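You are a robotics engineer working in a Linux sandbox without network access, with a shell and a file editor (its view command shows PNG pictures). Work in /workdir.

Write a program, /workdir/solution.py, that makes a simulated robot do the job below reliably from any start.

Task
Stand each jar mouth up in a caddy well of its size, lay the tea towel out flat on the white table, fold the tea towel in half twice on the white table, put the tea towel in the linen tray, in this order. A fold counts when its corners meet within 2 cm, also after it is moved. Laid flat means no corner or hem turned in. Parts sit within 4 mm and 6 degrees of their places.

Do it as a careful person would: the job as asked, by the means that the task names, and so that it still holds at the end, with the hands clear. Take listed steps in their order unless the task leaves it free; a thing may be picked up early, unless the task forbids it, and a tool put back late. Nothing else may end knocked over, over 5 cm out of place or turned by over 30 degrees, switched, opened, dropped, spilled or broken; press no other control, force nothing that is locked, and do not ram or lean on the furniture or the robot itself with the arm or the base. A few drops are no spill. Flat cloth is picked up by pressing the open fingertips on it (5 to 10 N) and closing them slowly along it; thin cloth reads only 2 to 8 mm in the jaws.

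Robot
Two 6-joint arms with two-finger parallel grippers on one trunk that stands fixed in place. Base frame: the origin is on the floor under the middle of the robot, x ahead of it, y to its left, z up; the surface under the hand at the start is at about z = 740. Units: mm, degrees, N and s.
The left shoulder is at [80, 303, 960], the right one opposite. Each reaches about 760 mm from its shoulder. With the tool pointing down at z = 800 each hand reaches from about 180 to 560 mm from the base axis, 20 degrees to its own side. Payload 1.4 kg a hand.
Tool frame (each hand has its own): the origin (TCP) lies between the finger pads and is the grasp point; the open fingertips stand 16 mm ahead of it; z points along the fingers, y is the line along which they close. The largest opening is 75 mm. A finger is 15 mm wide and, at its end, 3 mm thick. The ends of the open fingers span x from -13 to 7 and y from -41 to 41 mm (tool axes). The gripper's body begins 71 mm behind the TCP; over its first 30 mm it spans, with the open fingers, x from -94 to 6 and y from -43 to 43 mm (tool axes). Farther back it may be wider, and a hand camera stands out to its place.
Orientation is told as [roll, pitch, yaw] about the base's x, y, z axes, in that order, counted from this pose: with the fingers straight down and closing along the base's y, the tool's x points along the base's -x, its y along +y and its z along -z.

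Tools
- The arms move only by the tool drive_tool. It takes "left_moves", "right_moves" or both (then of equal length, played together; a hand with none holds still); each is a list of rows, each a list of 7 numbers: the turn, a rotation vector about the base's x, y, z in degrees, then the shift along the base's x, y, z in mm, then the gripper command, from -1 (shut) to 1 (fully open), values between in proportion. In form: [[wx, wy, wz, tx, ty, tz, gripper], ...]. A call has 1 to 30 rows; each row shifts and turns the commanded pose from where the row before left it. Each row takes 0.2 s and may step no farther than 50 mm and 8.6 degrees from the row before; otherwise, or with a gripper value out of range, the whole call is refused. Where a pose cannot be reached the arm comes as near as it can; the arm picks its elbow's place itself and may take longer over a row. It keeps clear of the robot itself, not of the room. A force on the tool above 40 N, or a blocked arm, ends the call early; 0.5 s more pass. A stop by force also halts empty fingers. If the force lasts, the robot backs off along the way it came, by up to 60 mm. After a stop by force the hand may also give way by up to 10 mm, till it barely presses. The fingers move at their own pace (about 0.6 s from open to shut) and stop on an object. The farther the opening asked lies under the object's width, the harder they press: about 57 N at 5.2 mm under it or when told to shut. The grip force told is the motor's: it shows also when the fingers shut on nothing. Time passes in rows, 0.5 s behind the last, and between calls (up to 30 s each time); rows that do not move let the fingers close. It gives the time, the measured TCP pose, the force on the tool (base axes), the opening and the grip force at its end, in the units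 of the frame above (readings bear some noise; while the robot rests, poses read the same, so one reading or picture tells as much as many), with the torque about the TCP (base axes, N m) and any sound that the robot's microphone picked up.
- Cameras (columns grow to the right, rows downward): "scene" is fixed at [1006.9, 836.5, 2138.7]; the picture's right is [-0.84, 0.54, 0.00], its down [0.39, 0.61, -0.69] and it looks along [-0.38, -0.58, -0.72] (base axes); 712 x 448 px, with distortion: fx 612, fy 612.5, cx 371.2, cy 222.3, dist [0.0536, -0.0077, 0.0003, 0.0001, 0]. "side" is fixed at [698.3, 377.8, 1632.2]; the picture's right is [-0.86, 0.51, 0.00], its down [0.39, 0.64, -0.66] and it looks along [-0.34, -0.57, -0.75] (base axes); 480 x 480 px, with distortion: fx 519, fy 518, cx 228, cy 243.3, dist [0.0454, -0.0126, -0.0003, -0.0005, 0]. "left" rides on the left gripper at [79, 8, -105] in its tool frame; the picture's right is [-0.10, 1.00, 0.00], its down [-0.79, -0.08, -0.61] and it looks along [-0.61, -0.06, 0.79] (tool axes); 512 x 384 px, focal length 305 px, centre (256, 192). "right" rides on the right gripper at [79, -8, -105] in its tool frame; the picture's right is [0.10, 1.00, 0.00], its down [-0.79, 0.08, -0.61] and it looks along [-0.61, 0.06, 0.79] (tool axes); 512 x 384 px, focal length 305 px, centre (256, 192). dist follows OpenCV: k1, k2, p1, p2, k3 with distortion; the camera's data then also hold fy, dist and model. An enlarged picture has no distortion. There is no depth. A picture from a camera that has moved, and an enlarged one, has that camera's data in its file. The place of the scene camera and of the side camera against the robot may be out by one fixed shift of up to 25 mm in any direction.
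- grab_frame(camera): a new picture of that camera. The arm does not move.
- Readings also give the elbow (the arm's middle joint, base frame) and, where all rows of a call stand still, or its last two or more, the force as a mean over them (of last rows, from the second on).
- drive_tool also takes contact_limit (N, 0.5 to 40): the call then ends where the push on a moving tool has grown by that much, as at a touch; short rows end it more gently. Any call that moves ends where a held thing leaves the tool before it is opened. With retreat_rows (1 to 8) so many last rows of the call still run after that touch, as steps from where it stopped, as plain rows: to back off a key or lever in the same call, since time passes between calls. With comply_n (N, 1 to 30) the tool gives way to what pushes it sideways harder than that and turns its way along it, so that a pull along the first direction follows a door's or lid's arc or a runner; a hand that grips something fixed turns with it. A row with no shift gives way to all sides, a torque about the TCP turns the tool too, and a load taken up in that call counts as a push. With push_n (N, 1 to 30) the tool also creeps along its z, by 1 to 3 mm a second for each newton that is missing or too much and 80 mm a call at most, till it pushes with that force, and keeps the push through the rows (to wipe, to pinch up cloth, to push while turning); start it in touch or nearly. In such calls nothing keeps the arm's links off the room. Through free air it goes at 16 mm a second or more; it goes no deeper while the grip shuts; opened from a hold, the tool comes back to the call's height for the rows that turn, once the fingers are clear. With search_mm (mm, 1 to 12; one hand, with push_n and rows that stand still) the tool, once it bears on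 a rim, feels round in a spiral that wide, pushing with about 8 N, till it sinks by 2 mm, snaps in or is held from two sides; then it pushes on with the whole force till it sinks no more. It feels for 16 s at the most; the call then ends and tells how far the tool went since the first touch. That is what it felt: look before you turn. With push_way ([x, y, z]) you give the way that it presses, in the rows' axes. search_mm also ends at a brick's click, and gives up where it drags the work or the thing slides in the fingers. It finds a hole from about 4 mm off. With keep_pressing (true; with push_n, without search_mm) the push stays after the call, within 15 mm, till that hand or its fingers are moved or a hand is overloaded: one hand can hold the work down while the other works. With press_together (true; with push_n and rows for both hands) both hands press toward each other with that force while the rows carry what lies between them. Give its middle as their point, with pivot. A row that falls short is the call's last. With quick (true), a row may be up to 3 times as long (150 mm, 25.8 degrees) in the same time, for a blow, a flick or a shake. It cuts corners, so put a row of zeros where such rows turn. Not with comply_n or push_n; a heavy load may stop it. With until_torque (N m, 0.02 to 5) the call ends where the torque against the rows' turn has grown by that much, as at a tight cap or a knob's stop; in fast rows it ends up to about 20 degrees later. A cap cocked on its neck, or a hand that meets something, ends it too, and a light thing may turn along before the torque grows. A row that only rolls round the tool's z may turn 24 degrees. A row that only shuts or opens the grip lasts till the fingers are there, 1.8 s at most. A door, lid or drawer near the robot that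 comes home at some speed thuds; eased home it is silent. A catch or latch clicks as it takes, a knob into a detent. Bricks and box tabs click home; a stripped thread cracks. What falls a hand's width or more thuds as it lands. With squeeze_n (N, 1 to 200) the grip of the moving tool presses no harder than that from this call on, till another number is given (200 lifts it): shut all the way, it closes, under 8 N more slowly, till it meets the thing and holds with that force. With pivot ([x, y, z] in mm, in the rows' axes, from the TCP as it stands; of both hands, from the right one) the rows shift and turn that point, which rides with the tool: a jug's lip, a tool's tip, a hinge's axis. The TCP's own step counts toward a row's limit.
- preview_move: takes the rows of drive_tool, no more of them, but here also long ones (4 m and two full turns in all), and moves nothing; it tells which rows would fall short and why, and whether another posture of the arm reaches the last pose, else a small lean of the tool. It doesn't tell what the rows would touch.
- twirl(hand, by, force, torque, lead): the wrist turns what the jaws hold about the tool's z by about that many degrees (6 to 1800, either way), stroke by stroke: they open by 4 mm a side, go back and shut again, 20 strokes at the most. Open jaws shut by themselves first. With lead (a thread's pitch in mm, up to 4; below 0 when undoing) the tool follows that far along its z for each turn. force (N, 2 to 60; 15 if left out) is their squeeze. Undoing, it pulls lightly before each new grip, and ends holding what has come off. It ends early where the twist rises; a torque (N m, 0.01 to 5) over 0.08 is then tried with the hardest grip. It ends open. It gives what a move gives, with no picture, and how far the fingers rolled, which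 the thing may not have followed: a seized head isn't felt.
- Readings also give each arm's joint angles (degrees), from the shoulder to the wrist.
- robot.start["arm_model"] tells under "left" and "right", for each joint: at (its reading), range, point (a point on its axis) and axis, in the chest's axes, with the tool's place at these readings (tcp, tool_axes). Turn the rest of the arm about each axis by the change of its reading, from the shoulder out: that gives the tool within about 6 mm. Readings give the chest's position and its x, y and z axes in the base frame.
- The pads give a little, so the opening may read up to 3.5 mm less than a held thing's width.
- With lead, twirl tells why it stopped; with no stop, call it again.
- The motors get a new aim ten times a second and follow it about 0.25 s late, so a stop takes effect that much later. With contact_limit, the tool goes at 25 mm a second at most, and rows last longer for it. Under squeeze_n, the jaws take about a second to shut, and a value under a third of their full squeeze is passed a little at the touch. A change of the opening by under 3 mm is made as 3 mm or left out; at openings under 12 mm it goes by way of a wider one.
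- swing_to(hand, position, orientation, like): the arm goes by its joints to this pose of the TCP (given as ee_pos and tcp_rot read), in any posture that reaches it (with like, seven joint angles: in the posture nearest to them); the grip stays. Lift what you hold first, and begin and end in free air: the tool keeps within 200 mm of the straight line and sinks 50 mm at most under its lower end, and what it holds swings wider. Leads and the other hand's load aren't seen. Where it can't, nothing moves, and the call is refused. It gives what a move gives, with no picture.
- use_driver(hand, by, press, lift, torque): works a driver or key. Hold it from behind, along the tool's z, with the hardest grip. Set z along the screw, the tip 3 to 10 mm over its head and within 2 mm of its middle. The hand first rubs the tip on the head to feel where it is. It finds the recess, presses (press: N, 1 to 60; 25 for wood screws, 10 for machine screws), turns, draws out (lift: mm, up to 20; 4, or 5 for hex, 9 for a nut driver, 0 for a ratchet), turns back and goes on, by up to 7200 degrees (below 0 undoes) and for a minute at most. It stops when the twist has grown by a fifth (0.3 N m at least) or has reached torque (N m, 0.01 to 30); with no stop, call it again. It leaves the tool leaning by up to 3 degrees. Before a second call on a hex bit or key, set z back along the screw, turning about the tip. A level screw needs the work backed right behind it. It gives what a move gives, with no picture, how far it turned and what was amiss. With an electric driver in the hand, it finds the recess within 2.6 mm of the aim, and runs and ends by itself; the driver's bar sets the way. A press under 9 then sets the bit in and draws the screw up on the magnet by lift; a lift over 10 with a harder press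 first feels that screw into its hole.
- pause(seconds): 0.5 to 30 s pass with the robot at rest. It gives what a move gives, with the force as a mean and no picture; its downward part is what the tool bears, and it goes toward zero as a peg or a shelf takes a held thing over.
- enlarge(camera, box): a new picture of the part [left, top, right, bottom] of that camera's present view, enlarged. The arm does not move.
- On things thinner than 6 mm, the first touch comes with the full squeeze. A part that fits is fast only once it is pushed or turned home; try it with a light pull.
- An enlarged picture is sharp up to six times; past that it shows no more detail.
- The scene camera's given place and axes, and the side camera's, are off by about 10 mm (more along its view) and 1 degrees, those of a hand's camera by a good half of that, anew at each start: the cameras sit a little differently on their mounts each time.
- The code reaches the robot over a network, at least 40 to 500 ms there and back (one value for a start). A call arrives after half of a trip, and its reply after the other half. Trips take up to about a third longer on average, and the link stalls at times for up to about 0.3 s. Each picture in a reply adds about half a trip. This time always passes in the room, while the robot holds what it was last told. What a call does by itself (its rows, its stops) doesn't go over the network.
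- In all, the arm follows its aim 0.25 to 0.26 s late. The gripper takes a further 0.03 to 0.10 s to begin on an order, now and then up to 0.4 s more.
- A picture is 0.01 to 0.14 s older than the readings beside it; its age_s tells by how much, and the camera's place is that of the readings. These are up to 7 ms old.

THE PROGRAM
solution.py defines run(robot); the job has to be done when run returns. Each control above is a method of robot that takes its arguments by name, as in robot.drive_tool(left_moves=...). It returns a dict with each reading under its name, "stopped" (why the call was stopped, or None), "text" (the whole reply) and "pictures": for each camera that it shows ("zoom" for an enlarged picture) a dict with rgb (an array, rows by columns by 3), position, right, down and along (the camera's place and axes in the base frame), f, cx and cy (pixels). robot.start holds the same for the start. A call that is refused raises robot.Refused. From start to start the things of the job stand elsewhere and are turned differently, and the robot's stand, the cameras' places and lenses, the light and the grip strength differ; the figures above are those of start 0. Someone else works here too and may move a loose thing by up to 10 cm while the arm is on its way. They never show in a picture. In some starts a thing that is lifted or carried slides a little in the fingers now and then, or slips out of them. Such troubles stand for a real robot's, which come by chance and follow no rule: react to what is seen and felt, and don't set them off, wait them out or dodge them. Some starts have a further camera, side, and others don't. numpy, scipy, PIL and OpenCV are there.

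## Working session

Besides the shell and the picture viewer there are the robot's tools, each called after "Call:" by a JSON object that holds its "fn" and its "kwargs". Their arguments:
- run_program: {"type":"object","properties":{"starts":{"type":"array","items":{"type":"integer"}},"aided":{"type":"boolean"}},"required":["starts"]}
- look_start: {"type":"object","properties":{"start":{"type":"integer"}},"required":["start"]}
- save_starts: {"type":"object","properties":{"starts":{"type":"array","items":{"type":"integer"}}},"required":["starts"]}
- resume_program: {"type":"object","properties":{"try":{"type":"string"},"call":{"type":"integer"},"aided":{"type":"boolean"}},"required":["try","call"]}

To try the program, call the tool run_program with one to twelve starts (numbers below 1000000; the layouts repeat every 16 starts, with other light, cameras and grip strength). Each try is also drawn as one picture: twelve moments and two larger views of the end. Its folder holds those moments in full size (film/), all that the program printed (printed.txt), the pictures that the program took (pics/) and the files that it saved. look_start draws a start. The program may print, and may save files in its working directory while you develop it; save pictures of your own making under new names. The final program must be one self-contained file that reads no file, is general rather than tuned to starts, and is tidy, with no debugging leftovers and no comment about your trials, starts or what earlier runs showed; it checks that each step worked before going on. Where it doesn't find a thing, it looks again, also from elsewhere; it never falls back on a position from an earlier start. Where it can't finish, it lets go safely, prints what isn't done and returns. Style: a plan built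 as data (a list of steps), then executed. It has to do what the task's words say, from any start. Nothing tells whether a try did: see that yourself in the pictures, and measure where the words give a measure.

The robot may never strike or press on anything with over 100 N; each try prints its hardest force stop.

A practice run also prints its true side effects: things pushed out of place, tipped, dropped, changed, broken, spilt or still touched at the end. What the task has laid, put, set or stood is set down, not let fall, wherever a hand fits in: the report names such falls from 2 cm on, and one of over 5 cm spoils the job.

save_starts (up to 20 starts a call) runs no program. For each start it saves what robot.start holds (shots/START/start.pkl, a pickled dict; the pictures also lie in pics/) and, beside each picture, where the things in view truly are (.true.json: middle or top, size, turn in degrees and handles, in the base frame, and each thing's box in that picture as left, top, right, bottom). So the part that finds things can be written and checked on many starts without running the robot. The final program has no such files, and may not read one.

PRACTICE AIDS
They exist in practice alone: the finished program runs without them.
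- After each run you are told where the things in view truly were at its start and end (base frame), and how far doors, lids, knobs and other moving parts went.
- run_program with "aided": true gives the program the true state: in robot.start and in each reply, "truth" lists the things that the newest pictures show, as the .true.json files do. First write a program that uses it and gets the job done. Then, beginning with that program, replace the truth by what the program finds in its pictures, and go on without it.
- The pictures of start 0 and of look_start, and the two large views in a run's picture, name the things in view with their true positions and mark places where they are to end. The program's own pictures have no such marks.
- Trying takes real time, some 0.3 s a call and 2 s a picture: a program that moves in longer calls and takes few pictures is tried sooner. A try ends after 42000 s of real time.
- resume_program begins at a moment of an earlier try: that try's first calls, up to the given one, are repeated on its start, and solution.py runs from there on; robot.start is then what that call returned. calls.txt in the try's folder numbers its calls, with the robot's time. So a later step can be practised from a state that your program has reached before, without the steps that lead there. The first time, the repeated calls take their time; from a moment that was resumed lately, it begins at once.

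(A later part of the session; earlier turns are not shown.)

View /workdir/view/a.png

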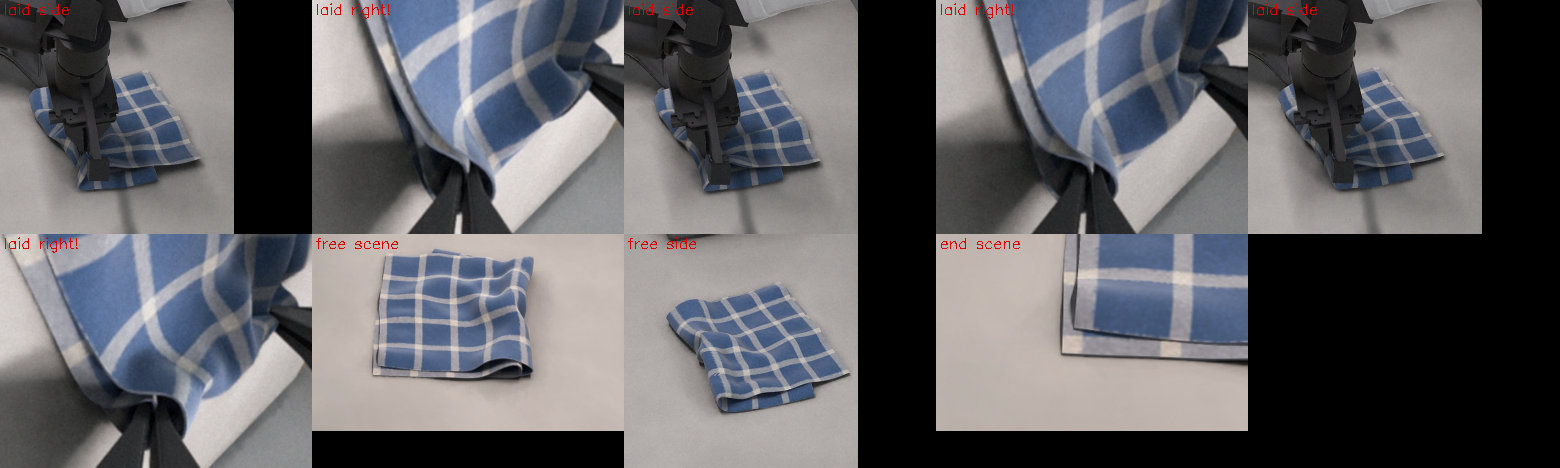

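```bash
cd /workdir; wc -l src/*; cat src/70*.py src/72*.py
```

```text
   106 src/00_head.py
   195 src/10_arm.py
   144 src/20_rig.py
   144 src/30_view.py
   250 src/35_calib.py
   148 src/40_find.py
   145 src/42_jars_see.py
    99 src/43_close.py
    80 src/45_room.py
   160 src/50_station.py
   173 src/55_survey.py
   119 src/60_jar_plan.py
   252 src/62_jar_move.py
   221 src/70_towel_see.py
   366 src/72_towel_haul.py
   344 src/74_towel_steps.py
    41 src/80_plan.py
  2987 total
# -------------------------------------------------------------------------------- seeing the towel

TOWEL_LENGTH, TOWEL_WIDTH, CLOTH_Z = 388.0, 310.0, TABLE_Z + 2
TOWEL_AREA = TOWEL_LENGTH * TOWEL_WIDTH
OUTLINE_STEP = 4.0
CHECK, STRIPE = 39.3, 8.6


def blue_cells(grid, view, shown):
    """Those of the cells shown that are clearly bluer than the white table, with the stripes between them."""
    shade = np.log(grid.map(view, blur(view.rgb, 0.8), CLOTH_Z) + 12)
    tint = shade[..., 2] - shade[..., 0]
    tint -= np.clip(np.percentile(np.append(tint[shown], 0), 25), -0.25, 0.08)
    level = np.clip(0.45 * np.median(np.append(tint[shown & (tint > 0.2)], 1)), 0.14, 0.22)
    blue = cv2.morphologyEx(np.uint8(shown & (tint > level)), cv2.MORPH_OPEN, disc(1))
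    return cv2.morphologyEx(blue, cv2.MORPH_CLOSE, disc(7))


def shaded_cells(grid, eye, box, top):
    """The cells of the table that a box covers or hides from an eye."""
    corners = at_height(box.corners, top)
    shadow = eye + (corners - eye) * (eye[2] - TABLE_Z) / max(eye[2] - top, 20)
    hull = cv2.convexHull(grid.to_cells(np.vstack([corners, shadow])).astype(np.int32))
    return cv2.fillConvexPoly(np.zeros(grid.points.shape[:2], np.uint8), hull, 1) > 0


def thread_directions(colours):
    """The direction of the towel's check in each cell, as a complex number of four times its angle."""
    down, right = np.gradient(blur(np.log(colours[..., 0] + 20), 1.0))
    slope = right + 1j * down
    return slope ** 4 / (abs(slope) ** 3 + 1e-9)


def cloth_and_bare(room, grid, view):
    """The cells in which a view shows the towel, and those in which it shows that the towel is not."""
    shown = grid.shown(view, CLOTH_Z) & ~shaded_cells(grid, view.position, room.caddy, SAFE_HEIGHT)
    blue = blue_cells(grid, view, shown & (room.table.outside(grid.points) < -5))
    return blue, cv2.erode(np.uint8(shown), disc(3)) & (1 - blue)


def side_lengths(corners):
    return norm(np.roll(corners, -1, axis=0) - corners)


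def evenly_spaced(ring):
    ring = np.vstack([ring, ring[0]])
    way = np.concatenate([[0], np.cumsum(norm(np.diff(ring, axis=0)))])
    return resample(ring, way, np.arange(0, way[-1] + 1e-6, OUTLINE_STEP))


def with_pale_border(outline, views):
    """The outline of the blue, widened as far as the stripes that cross it go on."""
    def smooth(values, length):
        return gaussian_filter1d(values, length / OUTLINE_STEP, axis=0, mode="wrap")

    outline, offsets = smooth(outline, 3), np.arange(-5.0, 14)
    normals = left_of(unit(np.roll(outline, 3, axis=0) - np.roll(outline, -3, axis=0)))
    points = at_height(outline[:, None] + offsets[:, None] * normals[:, None], CLOTH_Z)
    echo = np.zeros(points.shape[:2])
    for view in views:
        red = sample(np.where(view.unhidden(), np.log(view.rgb[..., 0] + np.float32(20)), np.nan), view.project(points))
        stripes = red - smooth(red, 10)
        echo += np.where(np.isfinite(stripes).all(axis=1, keepdims=True), stripes * stripes[:, :1], 0)
    echo = smooth(echo, 14)
    border = np.minimum.accumulate(echo > 0.3 * echo[:, :1], axis=1).sum(axis=1) + offsets[0] - 1
    return evenly_spaced(outline + median_filter(np.maximum(border, 0), 21, mode="wrap")[:, None] * normals)


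@dataclass
class Hem:
    """A straight stretch of the outline; `flaw` tells by how much it is unlike a whole side of the towel."""
    start: np.ndarray
    end: np.ndarray
    alignment: float
    flaw: float


@dataclass
class Patch:
    """The part of the uppermost cloth round a spot, which counts from a corner along its two hems.

    The check ends in a pale stripe at those hems that face the way `pale`, and in blue at the others.
    """
    corner: np.ndarray
    hems: np.ndarray
    pale: np.ndarray
    spot: tuple = (26, 26)

    def locate(self, view, reach=15):
        """How well a view shows the check near there (1 at best), and by how much it lies off."""
        steps = np.arange(-48.0 - reach, 49 + reach)
        own = np.stack(np.meshgrid(steps, steps), axis=-1) + self.spot
        is_stripe = -own * np.sign(self.hems @ self.pale) % CHECK < STRIPE
        check = blur(np.where(is_stripe, 0.3, 1).prod(axis=-1) * (own > 0).all(axis=-1), 1.2)
        inner = np.s_[reach:-reach, reach:-reach]
        pixels = view.project(self.corner + own[inner] @ self.hems)
        shown = np.float32(sample(view.unhidden(), pixels, 0) > 0.9)
        if (shown * check[inner]).sum() < 500:
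            return 0.0, np.zeros(3)
        shade = np.log(sample(blur(view.rgb, 0.6), pixels, 0) + 12)
        match = np.nan_to_num(cv2.matchTemplate(check, shade[..., 2] - shade[..., 0], cv2.TM_CCOEFF_NORMED, mask=shown), posinf=0)
        return match.max(), (reach - np.array(np.unravel_index(match.argmax(), match.shape))[::-1]) @ self.hems


class Towel:
    """The towel's outline on the table, anticlockwise: where some view shows it and none shows bare table."""

    def __init__(self, room, views):
        self.room, self.views, self.grid = room, views, Grid(room.table.middle, 560, 2)
        grid = self.grid
        cloth, bare = np.max([cloth_and_bare(room, grid, view) for view in views], axis=0)
        blue = cv2.morphologyEx(cv2.morphologyEx(cloth & (1 - bare), cv2.MORPH_OPEN, disc(1)), cv2.MORPH_CLOSE, disc(7))
        contours, _ = cv2.findContours(blue, cv2.RETR_EXTERNAL, cv2.CHAIN_APPROX_NONE)
        contour = max(contours, key=cv2.contourArea, default=np.zeros((1, 1, 2), np.int32))[::-1, 0]
        self.share_seen = cv2.dilate(bare, disc(5))[contour[:, 1], contour[:, 0]].mean()
        self.outline = with_pale_border(evenly_spaced(at_height(grid.to_room(contour), TABLE_Z)), views)
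        self.area = cv2.contourArea(np.float32(self.outline[:, :2]))
        self.mask = cv2.fillPoly(0 * blue, [np.rint(grid.to_cells(self.outline)).astype(np.int32)], 1)
        self.points = at_height(grid.points[self.mask > 0], TABLE_Z)
        self.middle, self.footprint = self.points.mean(axis=0), grid.points[::7, ::7][self.mask[::7, ::7] > 0]

    def depth(self, points):
        """How far points lie inside the outline."""
        inside = cv2.distanceTransform(self.mask, cv2.DIST_L2, 5)
        return self.grid.cell * sample(inside, self.grid.to_cells(points), 0)

    def has_moved(self, view):
        """Whether a view shows bare table where the towel was, or, if that lay flat, cloth beside it."""
        cloth, bare = cloth_and_bare(self.room, self.grid, view)
        beside = 1 - cv2.dilate(self.mask, disc(14 if self.raggedness < 15 else 60))
        return (bare & cv2.erode(self.mask, disc(11)) | cloth & beside & cv2.dilate(self.mask, disc(40))).sum() > 200

    @property
    def sides(self):
        """The lengths of the sides, in two pairs of a short and a long one."""
        return np.sort(side_lengths(self.corners).reshape(2, 2))

    @property
    def raggedness(self):
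        """How far the outline strays from the four-sided figure that fits it."""
        sides = np.linspace(self.corners, np.roll(self.corners, -1, axis=0), 80).reshape(-1, 1, 3)
        distances = norm(sides - self.outline)
        return max(distances.min(axis=0).max(), distances.min(axis=1).max())

    def corner_patches(self, pale, z=CLOTH_Z):
        sides = np.roll(self.corners, -1, axis=0) - self.corners
        ways = unit(sides - np.roll(sides, 2, axis=0))
        return [Patch(at_height(corner, z), np.array([ways[i], -ways[i - 1]]), pale) for i, corner in enumerate(self.corners)]

    def pale_way(self):
        """The way from the flat towel's middle to the corner at which its two pale hems meet."""
        return max(unit(self.corners - self.middle), key=lambda pale: sum(
            patch.locate(view)[0] for patch in self.corner_patches(pale) for view in self.views))

    def tips(self):
        """The points of the outline that stand out most, the farthest first."""
        tips = []
        for point in self.outline[np.argsort(-norm(self.outline - self.middle))]:
            if all(norm(point - tip) > 110 for tip in tips):
                tips.append(point)
        return tips

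    def hems(self):
        """The straight stretches of the outline, with how well each runs along the check."""
        count, spans = len(self.outline), np.arange(int(1.4 * TOWEL_LENGTH / OUTLINE_STEP))
        ahead = self.outline[(np.arange(count)[:, None] + spans) % count] - self.outline[:, None]
        bulge = np.tril(abs(left_of(unit(ahead)) @ np.swapaxes(ahead, 1, 2))).max(axis=2)
        merit = (norm(ahead) - 3 * bulge) * (bulge < 3 + 0.04 * norm(ahead))
        threads, hems = self.grid.merge(self.views, CLOTH_Z, thread_directions)[self.mask > 0], []
        while merit.max() > 110:
            first, span = np.unravel_index(merit.argmax(), merit.shape)
            start, along, length = self.outline[first], unit(ahead[first, span]), norm(ahead[first, span])
            offset = (np.arange(count)[:, None] - first) % count
            merit[(offset < span - 3) | (offset + spans > count + 3)] = 0
            x, y = (self.points - start) @ along, (self.points - start) @ left_of(along)
            band = threads[(x > 0) & (x < length) & (y > bulge[first, span] + 5) & (y < 70)]
            alignment = (band.sum() * np.exp(-4j * bearing(along))).real / (abs(band).sum() + 1e-9)
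            overhang = np.ptp(np.append(x[y < 60], [0, length])) - length
            shortfall = min(abs(length + 8 - side) for side in (TOWEL_WIDTH, TOWEL_LENGTH))
            hems.append(Hem(start, start + length * along, alignment, overhang + shortfall))
        return hems

    @cached_property
    def corners(self):
        """The corners, anticlockwise, of the four-sided figure that fits the outline."""
        corners = at_height(cv2.boxPoints(cv2.minAreaRect(np.float32(self.outline[:, :2]))), TABLE_Z)
        for _ in range(3):
            normals = left_of(unit(np.roll(corners, -1, axis=0) - corners))
            nearest = abs(self.outline @ normals.T - (corners * normals).sum(axis=1)).argmin(axis=1)
            if np.bincount(nearest, minlength=4).min() < 5:
                break
            lines = np.array([cv2.fitLine(np.float32(self.outline[nearest == side, :2]), cv2.DIST_HUBER, 0, 0.01, 0.01)
                              for side in range(4)])[..., 0]
            lines = np.cross(at_height(lines[:, 2:], 1.0), at_height(lines, 0.0))
            crossings = np.cross(np.roll(lines, 1, axis=0), lines)
            if abs(crossings[:, 2]).min() < 0.7:
                break
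            corners = at_height(crossings / crossings[:, 2:], TABLE_Z)
        return corners


def see_towel(station, near=None):
    """Looks for the towel around some points, and all over the table if it is not wholly there."""
    room, views = station.room, []
    for attempt in range(4):
        points = table_points(room.table, 45)
        if near is not None:
            points = points[norm(points[:, None, :2] - near[:, :2]).min(axis=1) < 70]
        views += station.overlook(station.arms, points)
        if attempt == 1:
            station.park(showing=points)
        if attempt < 2:
            views += station.watch(surroundings(points, 40))
        towel = Towel(room, views)
        near = towel.footprint if towel.area > 0.1 * TOWEL_AREA else None
        if near is not None and towel.share_seen > 0.98 - 0.15 * attempt:
            room.towel = near
            return towel
    raise Trouble("the tea towel is not in sight")


# ------------------------------------------------------------------------------- hauling the towel

HOVER, NEAR, LOOSE_HOLD = 70.0, 20.0, 20.0
HAND_ANGLES = [np.arange(-75, 76, 15) * DEG, np.arange(-70, 91, 10) * DEG, np.arange(-60, 61, 15) * DEG]
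SUBSTEPS, TOP = 6, 4


@dataclass
class Pinch:
    """How the fingers take up cloth and put it down.

    They come down this far open, with their middle `lead` outward of the point at which they meet,
    press with `force`, the outer finger lower by the angle `cant`, and stay open by `bulk` at least
    when they have caught enough. `strictness` tells how much the direction in which they close
    matters, `firmness` how much their slant does and `within` how much the place does. They draw the
    cloth over the table by `drag` and let go at the height `drop`.
    """
    opening: float
    lead: float
    strictness: float
    within: float
    drop: float
    drag: float = 70.0
    force: float = 4.0
    bulk: float = 1.4
    cant: float = 0.0
    firmness: float = 1.0


CORNER_PINCH = Pinch(opening=50, lead=25, strictness=3, within=6, drop=28)
TIP_PINCH = Pinch(opening=54, lead=27, strictness=0.5, within=10, drop=28)
TOP_LAYER_PINCH = Pinch(opening=42, lead=0, strictness=3, within=4, drop=25)
MIDDLE_PINCH = Pinch(opening=42, lead=0, strictness=6, within=2.5, drop=13, drag=120, force=7)
DOUBLE_CORNER_PINCH = Pinch(opening=64, lead=32, strictness=6, within=3, drop=20, force=6, bulk=1, cant=3.2 * DEG, firmness=5)
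CREASE_PINCH = Pinch(opening=72, lead=0, strictness=12, within=2.5, drop=10, drag=140, force=8)
HOOK = Pinch(opening=46, lead=0, strictness=12, within=1.5, drop=14, cant=58 * DEG, firmness=15)
RESTING_TOUCH = Pinch(opening=14, lead=0, strictness=0.1, within=15, drop=0, force=2)
TOWING_PINCH = Pinch(opening=54, lead=27, strictness=6, within=4, drop=16, force=8, bulk=3)


@dataclass
class Pull:
    """What one hand does with the towel.

    The fingers meet at the first point of the track, let go at its last point and then move on by
    `sweep`. `outward` is the heading of the line of the fingers that is wanted at each point, and
    `flips` are the ways round that the hand may be. By `mark` its camera checks the first point.
    """
    arm: Arm
    kind: Pinch
    track: np.ndarray
    outward: np.ndarray
    sweep: np.ndarray
    mark: Patch | None = None
    flips: tuple = (0.0, np.pi)
    tilt: np.ndarray | float = 0.0
    roll: np.ndarray | float = 0.0

    def attitude(self, outward, tilt, roll, flip, twist, lean, cant):
        wanted = turn_about(2, outward + np.pi / 2 + twist) @ turn_about(0, self.kind.cant + tilt) @ turn_about(2, flip + roll)
        return wanted @ turn_about(0, cant) @ attitude(0, lean)


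def cheapest_sequence(costs, axes, weight):
    """The cheapest way through one grid of costs after the other; steps cost their square.

    It never moves along the first axis. Returns the cost and the values of the axes on the way.
    """
    totals = [costs[0]]
    for cost in costs[1:]:
        total = totals[-1]
        for index, axis in enumerate(axes[1:], 1):
            steps = weight * (axis[:, None] - axis) ** 2
            total = np.moveaxis((np.moveaxis(total, index, -1)[..., None] + steps).min(axis=-2), -1, index)
        totals.append(total + cost)
    grid = np.stack(np.meshgrid(*axes, indexing="ij"), axis=-1).reshape(-1, len(axes))
    way = [grid[totals[-1].argmin()]]
    for total in totals[-2::-1]:
        steps = np.where(grid[:, 0] == way[0][0], weight * norm(grid - way[0]) ** 2, np.inf)
        way.insert(0, grid[(total.ravel() + steps).argmin()])
    return totals[-1].min(), np.array(way)


class Haul:
    """One or two hands pinch the towel, take it along their tracks and let go of it.

    A hand's path has a station every SUBSTEPS: over the first point of its track, at each point,
    at the end of the sweep and over that.
    """

    def __init__(self, station, *pulls):
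        self.station, self.rig, self.room = station, station.rig, station.room
        self.pulls, self.arms = {pull.arm: pull for pull in pulls}, [pull.arm for pull in pulls]
        self.paths, costs = {}, {}
        for pull in pulls * len(pulls):
            costs[pull.arm], self.paths[pull.arm] = self.steer(pull)
            self.cost = sum(costs.values())
            if self.cost > 1e3 or len(self.paths) == len(pulls) and self.mutual_gap > 20:
                return
        self.cost += 1e3 * (self.mutual_gap < 8)

    def gap(self, arm, joints, other, index):
        return gap_between(arm, joints, other, self.paths[other][index], [self.pulls[a].kind.opening for a in (arm, other)])

    @property
    def mutual_gap(self):
        arm, other = self.arms[0], self.arms[-1]
        return np.inf if arm is other else self.gap(arm, self.paths[arm], other, slice(None)).min()

    def steer(self, pull):
        """The cost and the joint path of the best attitudes of a hand along its track."""
        arm, other, kind = pull.arm, self.rig.other(pull.arm), pull.kind
        spot, beyond = pull.track[0] + kind.lead * heading(pull.outward[0]), pull.track[-1] + pull.sweep
        tips = np.vstack([spot + HOVER * UP, spot, pull.track[1:], beyond, beyond + HOVER * UP])
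        wanted = np.pad(np.column_stack(np.broadcast_arrays(pull.outward, pull.tilt, pull.roll)), ((1, 2), (0, 0)), mode="edge")
        axes, costs = [np.array(pull.flips), *HAND_ANGLES], []
        flip, twist, lean, cant = np.meshgrid(*axes, indexing="ij")
        for index, tip in enumerate(tips):
            joints = arm.reach_tip(tip, pull.attitude(*wanted[index], flip, twist, lean, cant))
            margin = 6 + 2 * arm.slack(joints) / DEG
            usable = (margin > 6) & ((index != 1) | (cant == 0))
            for opening in np.linspace(kind.opening, 0, 4 if index == 1 else 1):
                margin[usable] = np.minimum(margin[usable], self.room.clearance(arm, joints[usable], opening) - 4)
            usable &= margin > 0
            if not usable.any():
                return np.inf, None
            if other in self.paths:
                gaps = self.gap(arm, joints[usable], other, index * SUBSTEPS)
                margin[usable] = np.minimum(margin[usable], np.maximum(gaps - 14, (gaps - 14) / 6))
            posture = kind.strictness * twist ** 2 + kind.firmness * (cant ** 2 + 0.3 * lean ** 2)
            posture *= 3 if index in (1, len(tips) - 3) else 0.3
            costs.append(np.where(usable, 3 * np.exp(-np.maximum(margin, -20) / 7) + posture, 1e4))
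        cost, angles = cheapest_sequence(costs, axes, 2.0)
        stations = np.arange(len(tips)) * SUBSTEPS
        steps = resample(np.column_stack([tips, wanted, angles]), stations, np.arange(stations[-1] + 1))
        path = arm.reach_tip(steps[:, :3], pull.attitude(*steps[:, 3:].T))
        is_sound = (arm.slack(path).min() > -2.5 * DEG and abs(np.diff(path, axis=0)).max() < 20 * DEG
                    and self.room.clearance(arm, path, kind.opening).min() > 2)
        return cost + 1e3 * (not is_sound), path

    def posture(self, arm, station, shift=0.0):
        """An arm's posture at a station of its path, with the hand shifted."""
        return arm.shift_tip(self.paths[arm][station * SUBSTEPS - (station < 0)], shift)

    @property
    def turn(self):
        """The angle by which the haul turns the towel."""
        one, *others = self.pulls.values()
        headings = bearing(one.track - others[0].track) if others else one.outward
        return headings[-1] - headings[0]

    def hover(self, arms):
        for arm in arms:
            arm.opening = self.pulls[arm].kind.opening
            self.station.travel(arm, self.paths[arm][0], rest=2)

    def sight(self, arm):
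        """How far the cloth lies beside where a hand expects it, as far as its camera can tell."""
        mark = self.pulls[arm].mark
        if not mark:
            return np.zeros(3)
        view = self.station.look(self.station.cameras[arm.name])
        findings = [replace(mark, corner=mark.corner + rise * UP).locate(view) for rise in range(-9, 10, 3)]
        match, shift = max(findings, key=lambda finding: finding[0])
        return shift * (match > 0.6)

    def shift(self, arm, shift, first=0):
        self.paths[arm][first:] = arm.shift_tip(self.paths[arm][first:], shift)

    def approach(self, towel):
        station = self.station
        station.park(*[arm for arm in station.arms if arm not in self.arms] or self.arms[1:])
        self.hover(self.arms)
        if any(map(towel.has_moved, station.watch(surroundings(towel.outline, 60)))):
            raise Trouble("the tea towel has been moved")
        for arm in self.arms:
            self.shift(arm, self.sight(arm))

    def press(self, arms, force):
        """Presses open fingertips on their spots; those that come down beside them try again."""
        shifts = {arm: np.zeros(3) for arm in arms}
        for attempt in range(4):
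            self.rig.follow({arm: straight(arm, arm.joints, self.posture(arm, 1, shift + NEAR * UP))
                             for arm, shift in shifts.items()}, speed=0.4, rest=0)
            self.rig.follow({arm: [self.posture(arm, 1, shift - 3 * UP)] for arm, shift in shifts.items()},
                            speed=0.15, press=force, rest=2)
            misses = {arm: at_height(arm.tip - arm.tip_at(self.posture(arm, 1)), 0.0) for arm in shifts}
            shifts = {arm: shifts[arm] - 0.8 * miss for arm, miss in misses.items()
                      if norm(miss) > self.pulls[arm].kind.within + attempt}
            if not shifts:
                return

    def shut(self, aims, opening=0.0):
        """Closes jaws at some aims, going on when the gathering cloth is taken for a slip."""
        for _ in range(3):
            with suppress(Slip):
                self.rig.send({arm: [aim] * 2 for arm, aim in aims.items()}, [opening] * 2)
                return

    def lift(self, arms, height):
        with suppress(Slip):
            self.rig.follow({arm: [arm.shift_tip(arm.joints, height * UP)] for arm in arms}, rest=2)

    def gather(self, arms, kind):
        """Closes pressed fingers slowly along the cloth, keeping up the push."""
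        aims = {}
        for arm in arms:
            tool = arm.pose[1]
            line = at_height(tool[:, 1], 0.0) * (tool[:, 1] @ heading(self.pulls[arm].outward[0]))
            canted = arm.reach_tip(arm.tip, tilted(0.6 * kind.cant * line) @ tool)
            aims[arm] = arm.aim + np.outer(np.linspace(0.3, 1, 5), arm.shift_tip(canted, -kind.lead * line) - arm.joints)
        with suppress(Slip):
            self.rig.send(aims, np.linspace(kind.opening, LOOSE_HOLD, 5))
        for opening in (LOOSE_HOLD, 0.0):
            self.shut({arm: aim[-1] for arm, aim in aims.items()}, opening)

    def pinch(self, arms):
        """Takes up the cloth, trying again and harder where the fingers catch too little."""
        kind = self.pulls[arms[0]].kind
        for attempt in range(4):
            self.press(arms, kind.force + 1.5 * attempt)
            self.gather(arms, kind)
            self.lift(arms, 10)
            arms = [arm for arm in arms if arm.width < kind.bulk]
            if not arms:
                return
            self.rig.follow({arm: [self.posture(arm, 1, NEAR * UP)] for arm in arms}, speed=0.3)
            self.rig.set_jaws(dict.fromkeys(arms, kind.opening))
        raise Trouble("the fingers do not catch the towel")

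    def advance(self, first, last, speed=0.6):
        """Follows a part of the paths; cloth that slips from one hand in the air is still laid down by the other."""
        parts = {arm: path[first:last + 1] for arm, path in self.paths.items()}
        try:
            self.rig.follow(parts, speed, rest=2)
        except Slip:
            reached = first + sum(norm(part - arm.joints) for arm, part in parts.items()).argmin()
            if reached < 2.5 * SUBSTEPS:
                raise
            self.advance(reached, last, speed)

    def span(self, index):
        return norm(np.subtract(*(arm.tip_at(path[index]) for arm, path in self.paths.items())))

    def stretch(self, first, last):
        """Parts the hands along their paths till the cloth holds them back, and keeps them that far apart."""
        one, two = self.arms
        steps = int(np.clip(np.ceil((self.span(last) - self.span(first)) / 35), 1, last - first))
        for index in np.linspace(first, last, steps + 1)[1:].round().astype(int):
            self.advance(index, index, speed=0.3)
            if self.span(index) - norm(one.tip - two.tip) > 22:
                break
        inward = unit(two.tip - one.tip) * max(self.span(last) - norm(one.tip - two.tip), 0) / 2
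        self.shift(one, inward, last)
        self.shift(two, -inward, last)

    def carry(self):
        first, top = 2 * SUBSTEPS, (TOP + 1) * SUBSTEPS
        if len(self.arms) == 2:
            self.advance(first, top)
            first = top + SUBSTEPS
            self.stretch(top, first)
        self.advance(first, -2 * SUBSTEPS - 1)
        self.rig.settle({arm: self.posture(arm, -2) for arm in self.arms}, within=6, tries=1)

    def release(self, arms, opening=None):
        self.rig.set_jaws({arm: opening or self.pulls[arm].kind.opening for arm in arms})
        self.rig.follow({arm: self.paths[arm][-2 * SUBSTEPS:] for arm in arms}, speed=0.35)

    def run(self, towel):
        self.approach(towel)
        self.pinch(self.arms)
        self.carry()
        self.release(self.arms)


class Hooking(Haul):
    """The second hand lifts a corner of the towel, so that the first can put a finger under all layers,
    run it along the edge and shut on it there."""

    def run(self, towel):
        hook, helper = self.arms
        self.approach(towel)
        self.pinch([helper])
        for first, last, speed in ((2, 3, 0.4), (3, 6, 0.2)):
            self.advance(first * SUBSTEPS, last * SUBSTEPS, speed)
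            self.rig.settle({hook: self.posture(hook, last)}, within=HOOK.within, tries=3)
        across = hook.pose[1][:, 1]
        onto_lower_finger = self.posture(hook, 6, -0.3 * HOOK.opening * np.sign(across[2]) * across)
        with suppress(Slip):
            self.rig.follow({hook: [onto_lower_finger]}, speed=0.15, opening=4.0)
        self.shut({hook: hook.aim})
        self.rig.follow({helper: self.paths[helper][6 * SUBSTEPS:-2 * SUBSTEPS]}, speed=0.3)
        self.release([helper])
        if hook.width < HOOK.bulk:
            raise Trouble("the finger does not get under the towel")


class Doubling(Haul):
    """Lifts the halved towel by its middle line. A pinch at its open side would take the top layer alone,
    so the first hand hooks it there; the second then pinches the crease."""

    def __init__(self, station, hook, pinch, hooking):
        self.hooking = Hooking(station, *hooking)
        self.cost = self.hooking.cost
        if self.cost < 1e3:
            super().__init__(station, hook, pinch)
            self.cost += self.hooking.cost

    def gather(self, arms, kind):
        """The stiff crease is pushed up into an arch, and that is gripped clear of the table."""
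        (arm,) = arms
        with suppress(Slip):
            self.rig.send({arm: [arm.aim] * 5}, np.linspace(kind.opening, kind.opening / 2, 5))
        raised = arm.shift_tip(arm.joints, 10 * UP)
        with suppress(Slip):
            self.rig.follow({arm: [(arm.joints + raised) / 2]})
            self.rig.settle({arm: raised}, within=3, tries=3)
        self.shut({arm: arm.aim})

    def run(self, towel):
        hook, helper = self.arms
        self.station.park(helper)
        self.hover([hook])
        self.hooking.shift(hook, self.sight(hook))
        self.hooking.run(towel)
        self.hover([helper])
        self.shift(helper, self.sight(helper))
        self.pinch([helper])
        self.carry()
        self.release([hook], 14.0)
        self.release([helper])


class Slide(Haul):
    """Fingertips that rest on the towel move all its layers over the table together."""

    def run(self, towel):
        self.approach(towel)
        self.press(self.arms, RESTING_TOUCH.force)
        self.rig.follow({arm: path[SUBSTEPS:-2 * SUBSTEPS] for arm, path in self.paths.items()},
                        speed=0.4, press=RESTING_TOUCH.force, rest=2, sliding=True)
        self.rig.follow({arm: arm.shift_tip(np.tile(arm.joints, (3, 1)), np.outer([15, 40, HOVER], UP))
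                         for arm in self.arms}, speed=0.4)


@dataclass
class Option:
    """A haul that is not worked out yet, with a rough cost."""
    cost: float
    pulls: list
    make: Callable = Haul


def best_haul(station, options, enough=3):
    """The best of the first few options that the arms can carry out."""
    found = []
    for option in sorted(options, key=lambda option: option.cost):
        haul = option.make(station, *option.pulls)
        if haul.cost < 1e3:
            found.append((option.cost + haul.cost, haul))
        if len(found) == enough:
            break
    return min(found, key=lambda pair: pair[0], default=(0, None))[1]
```

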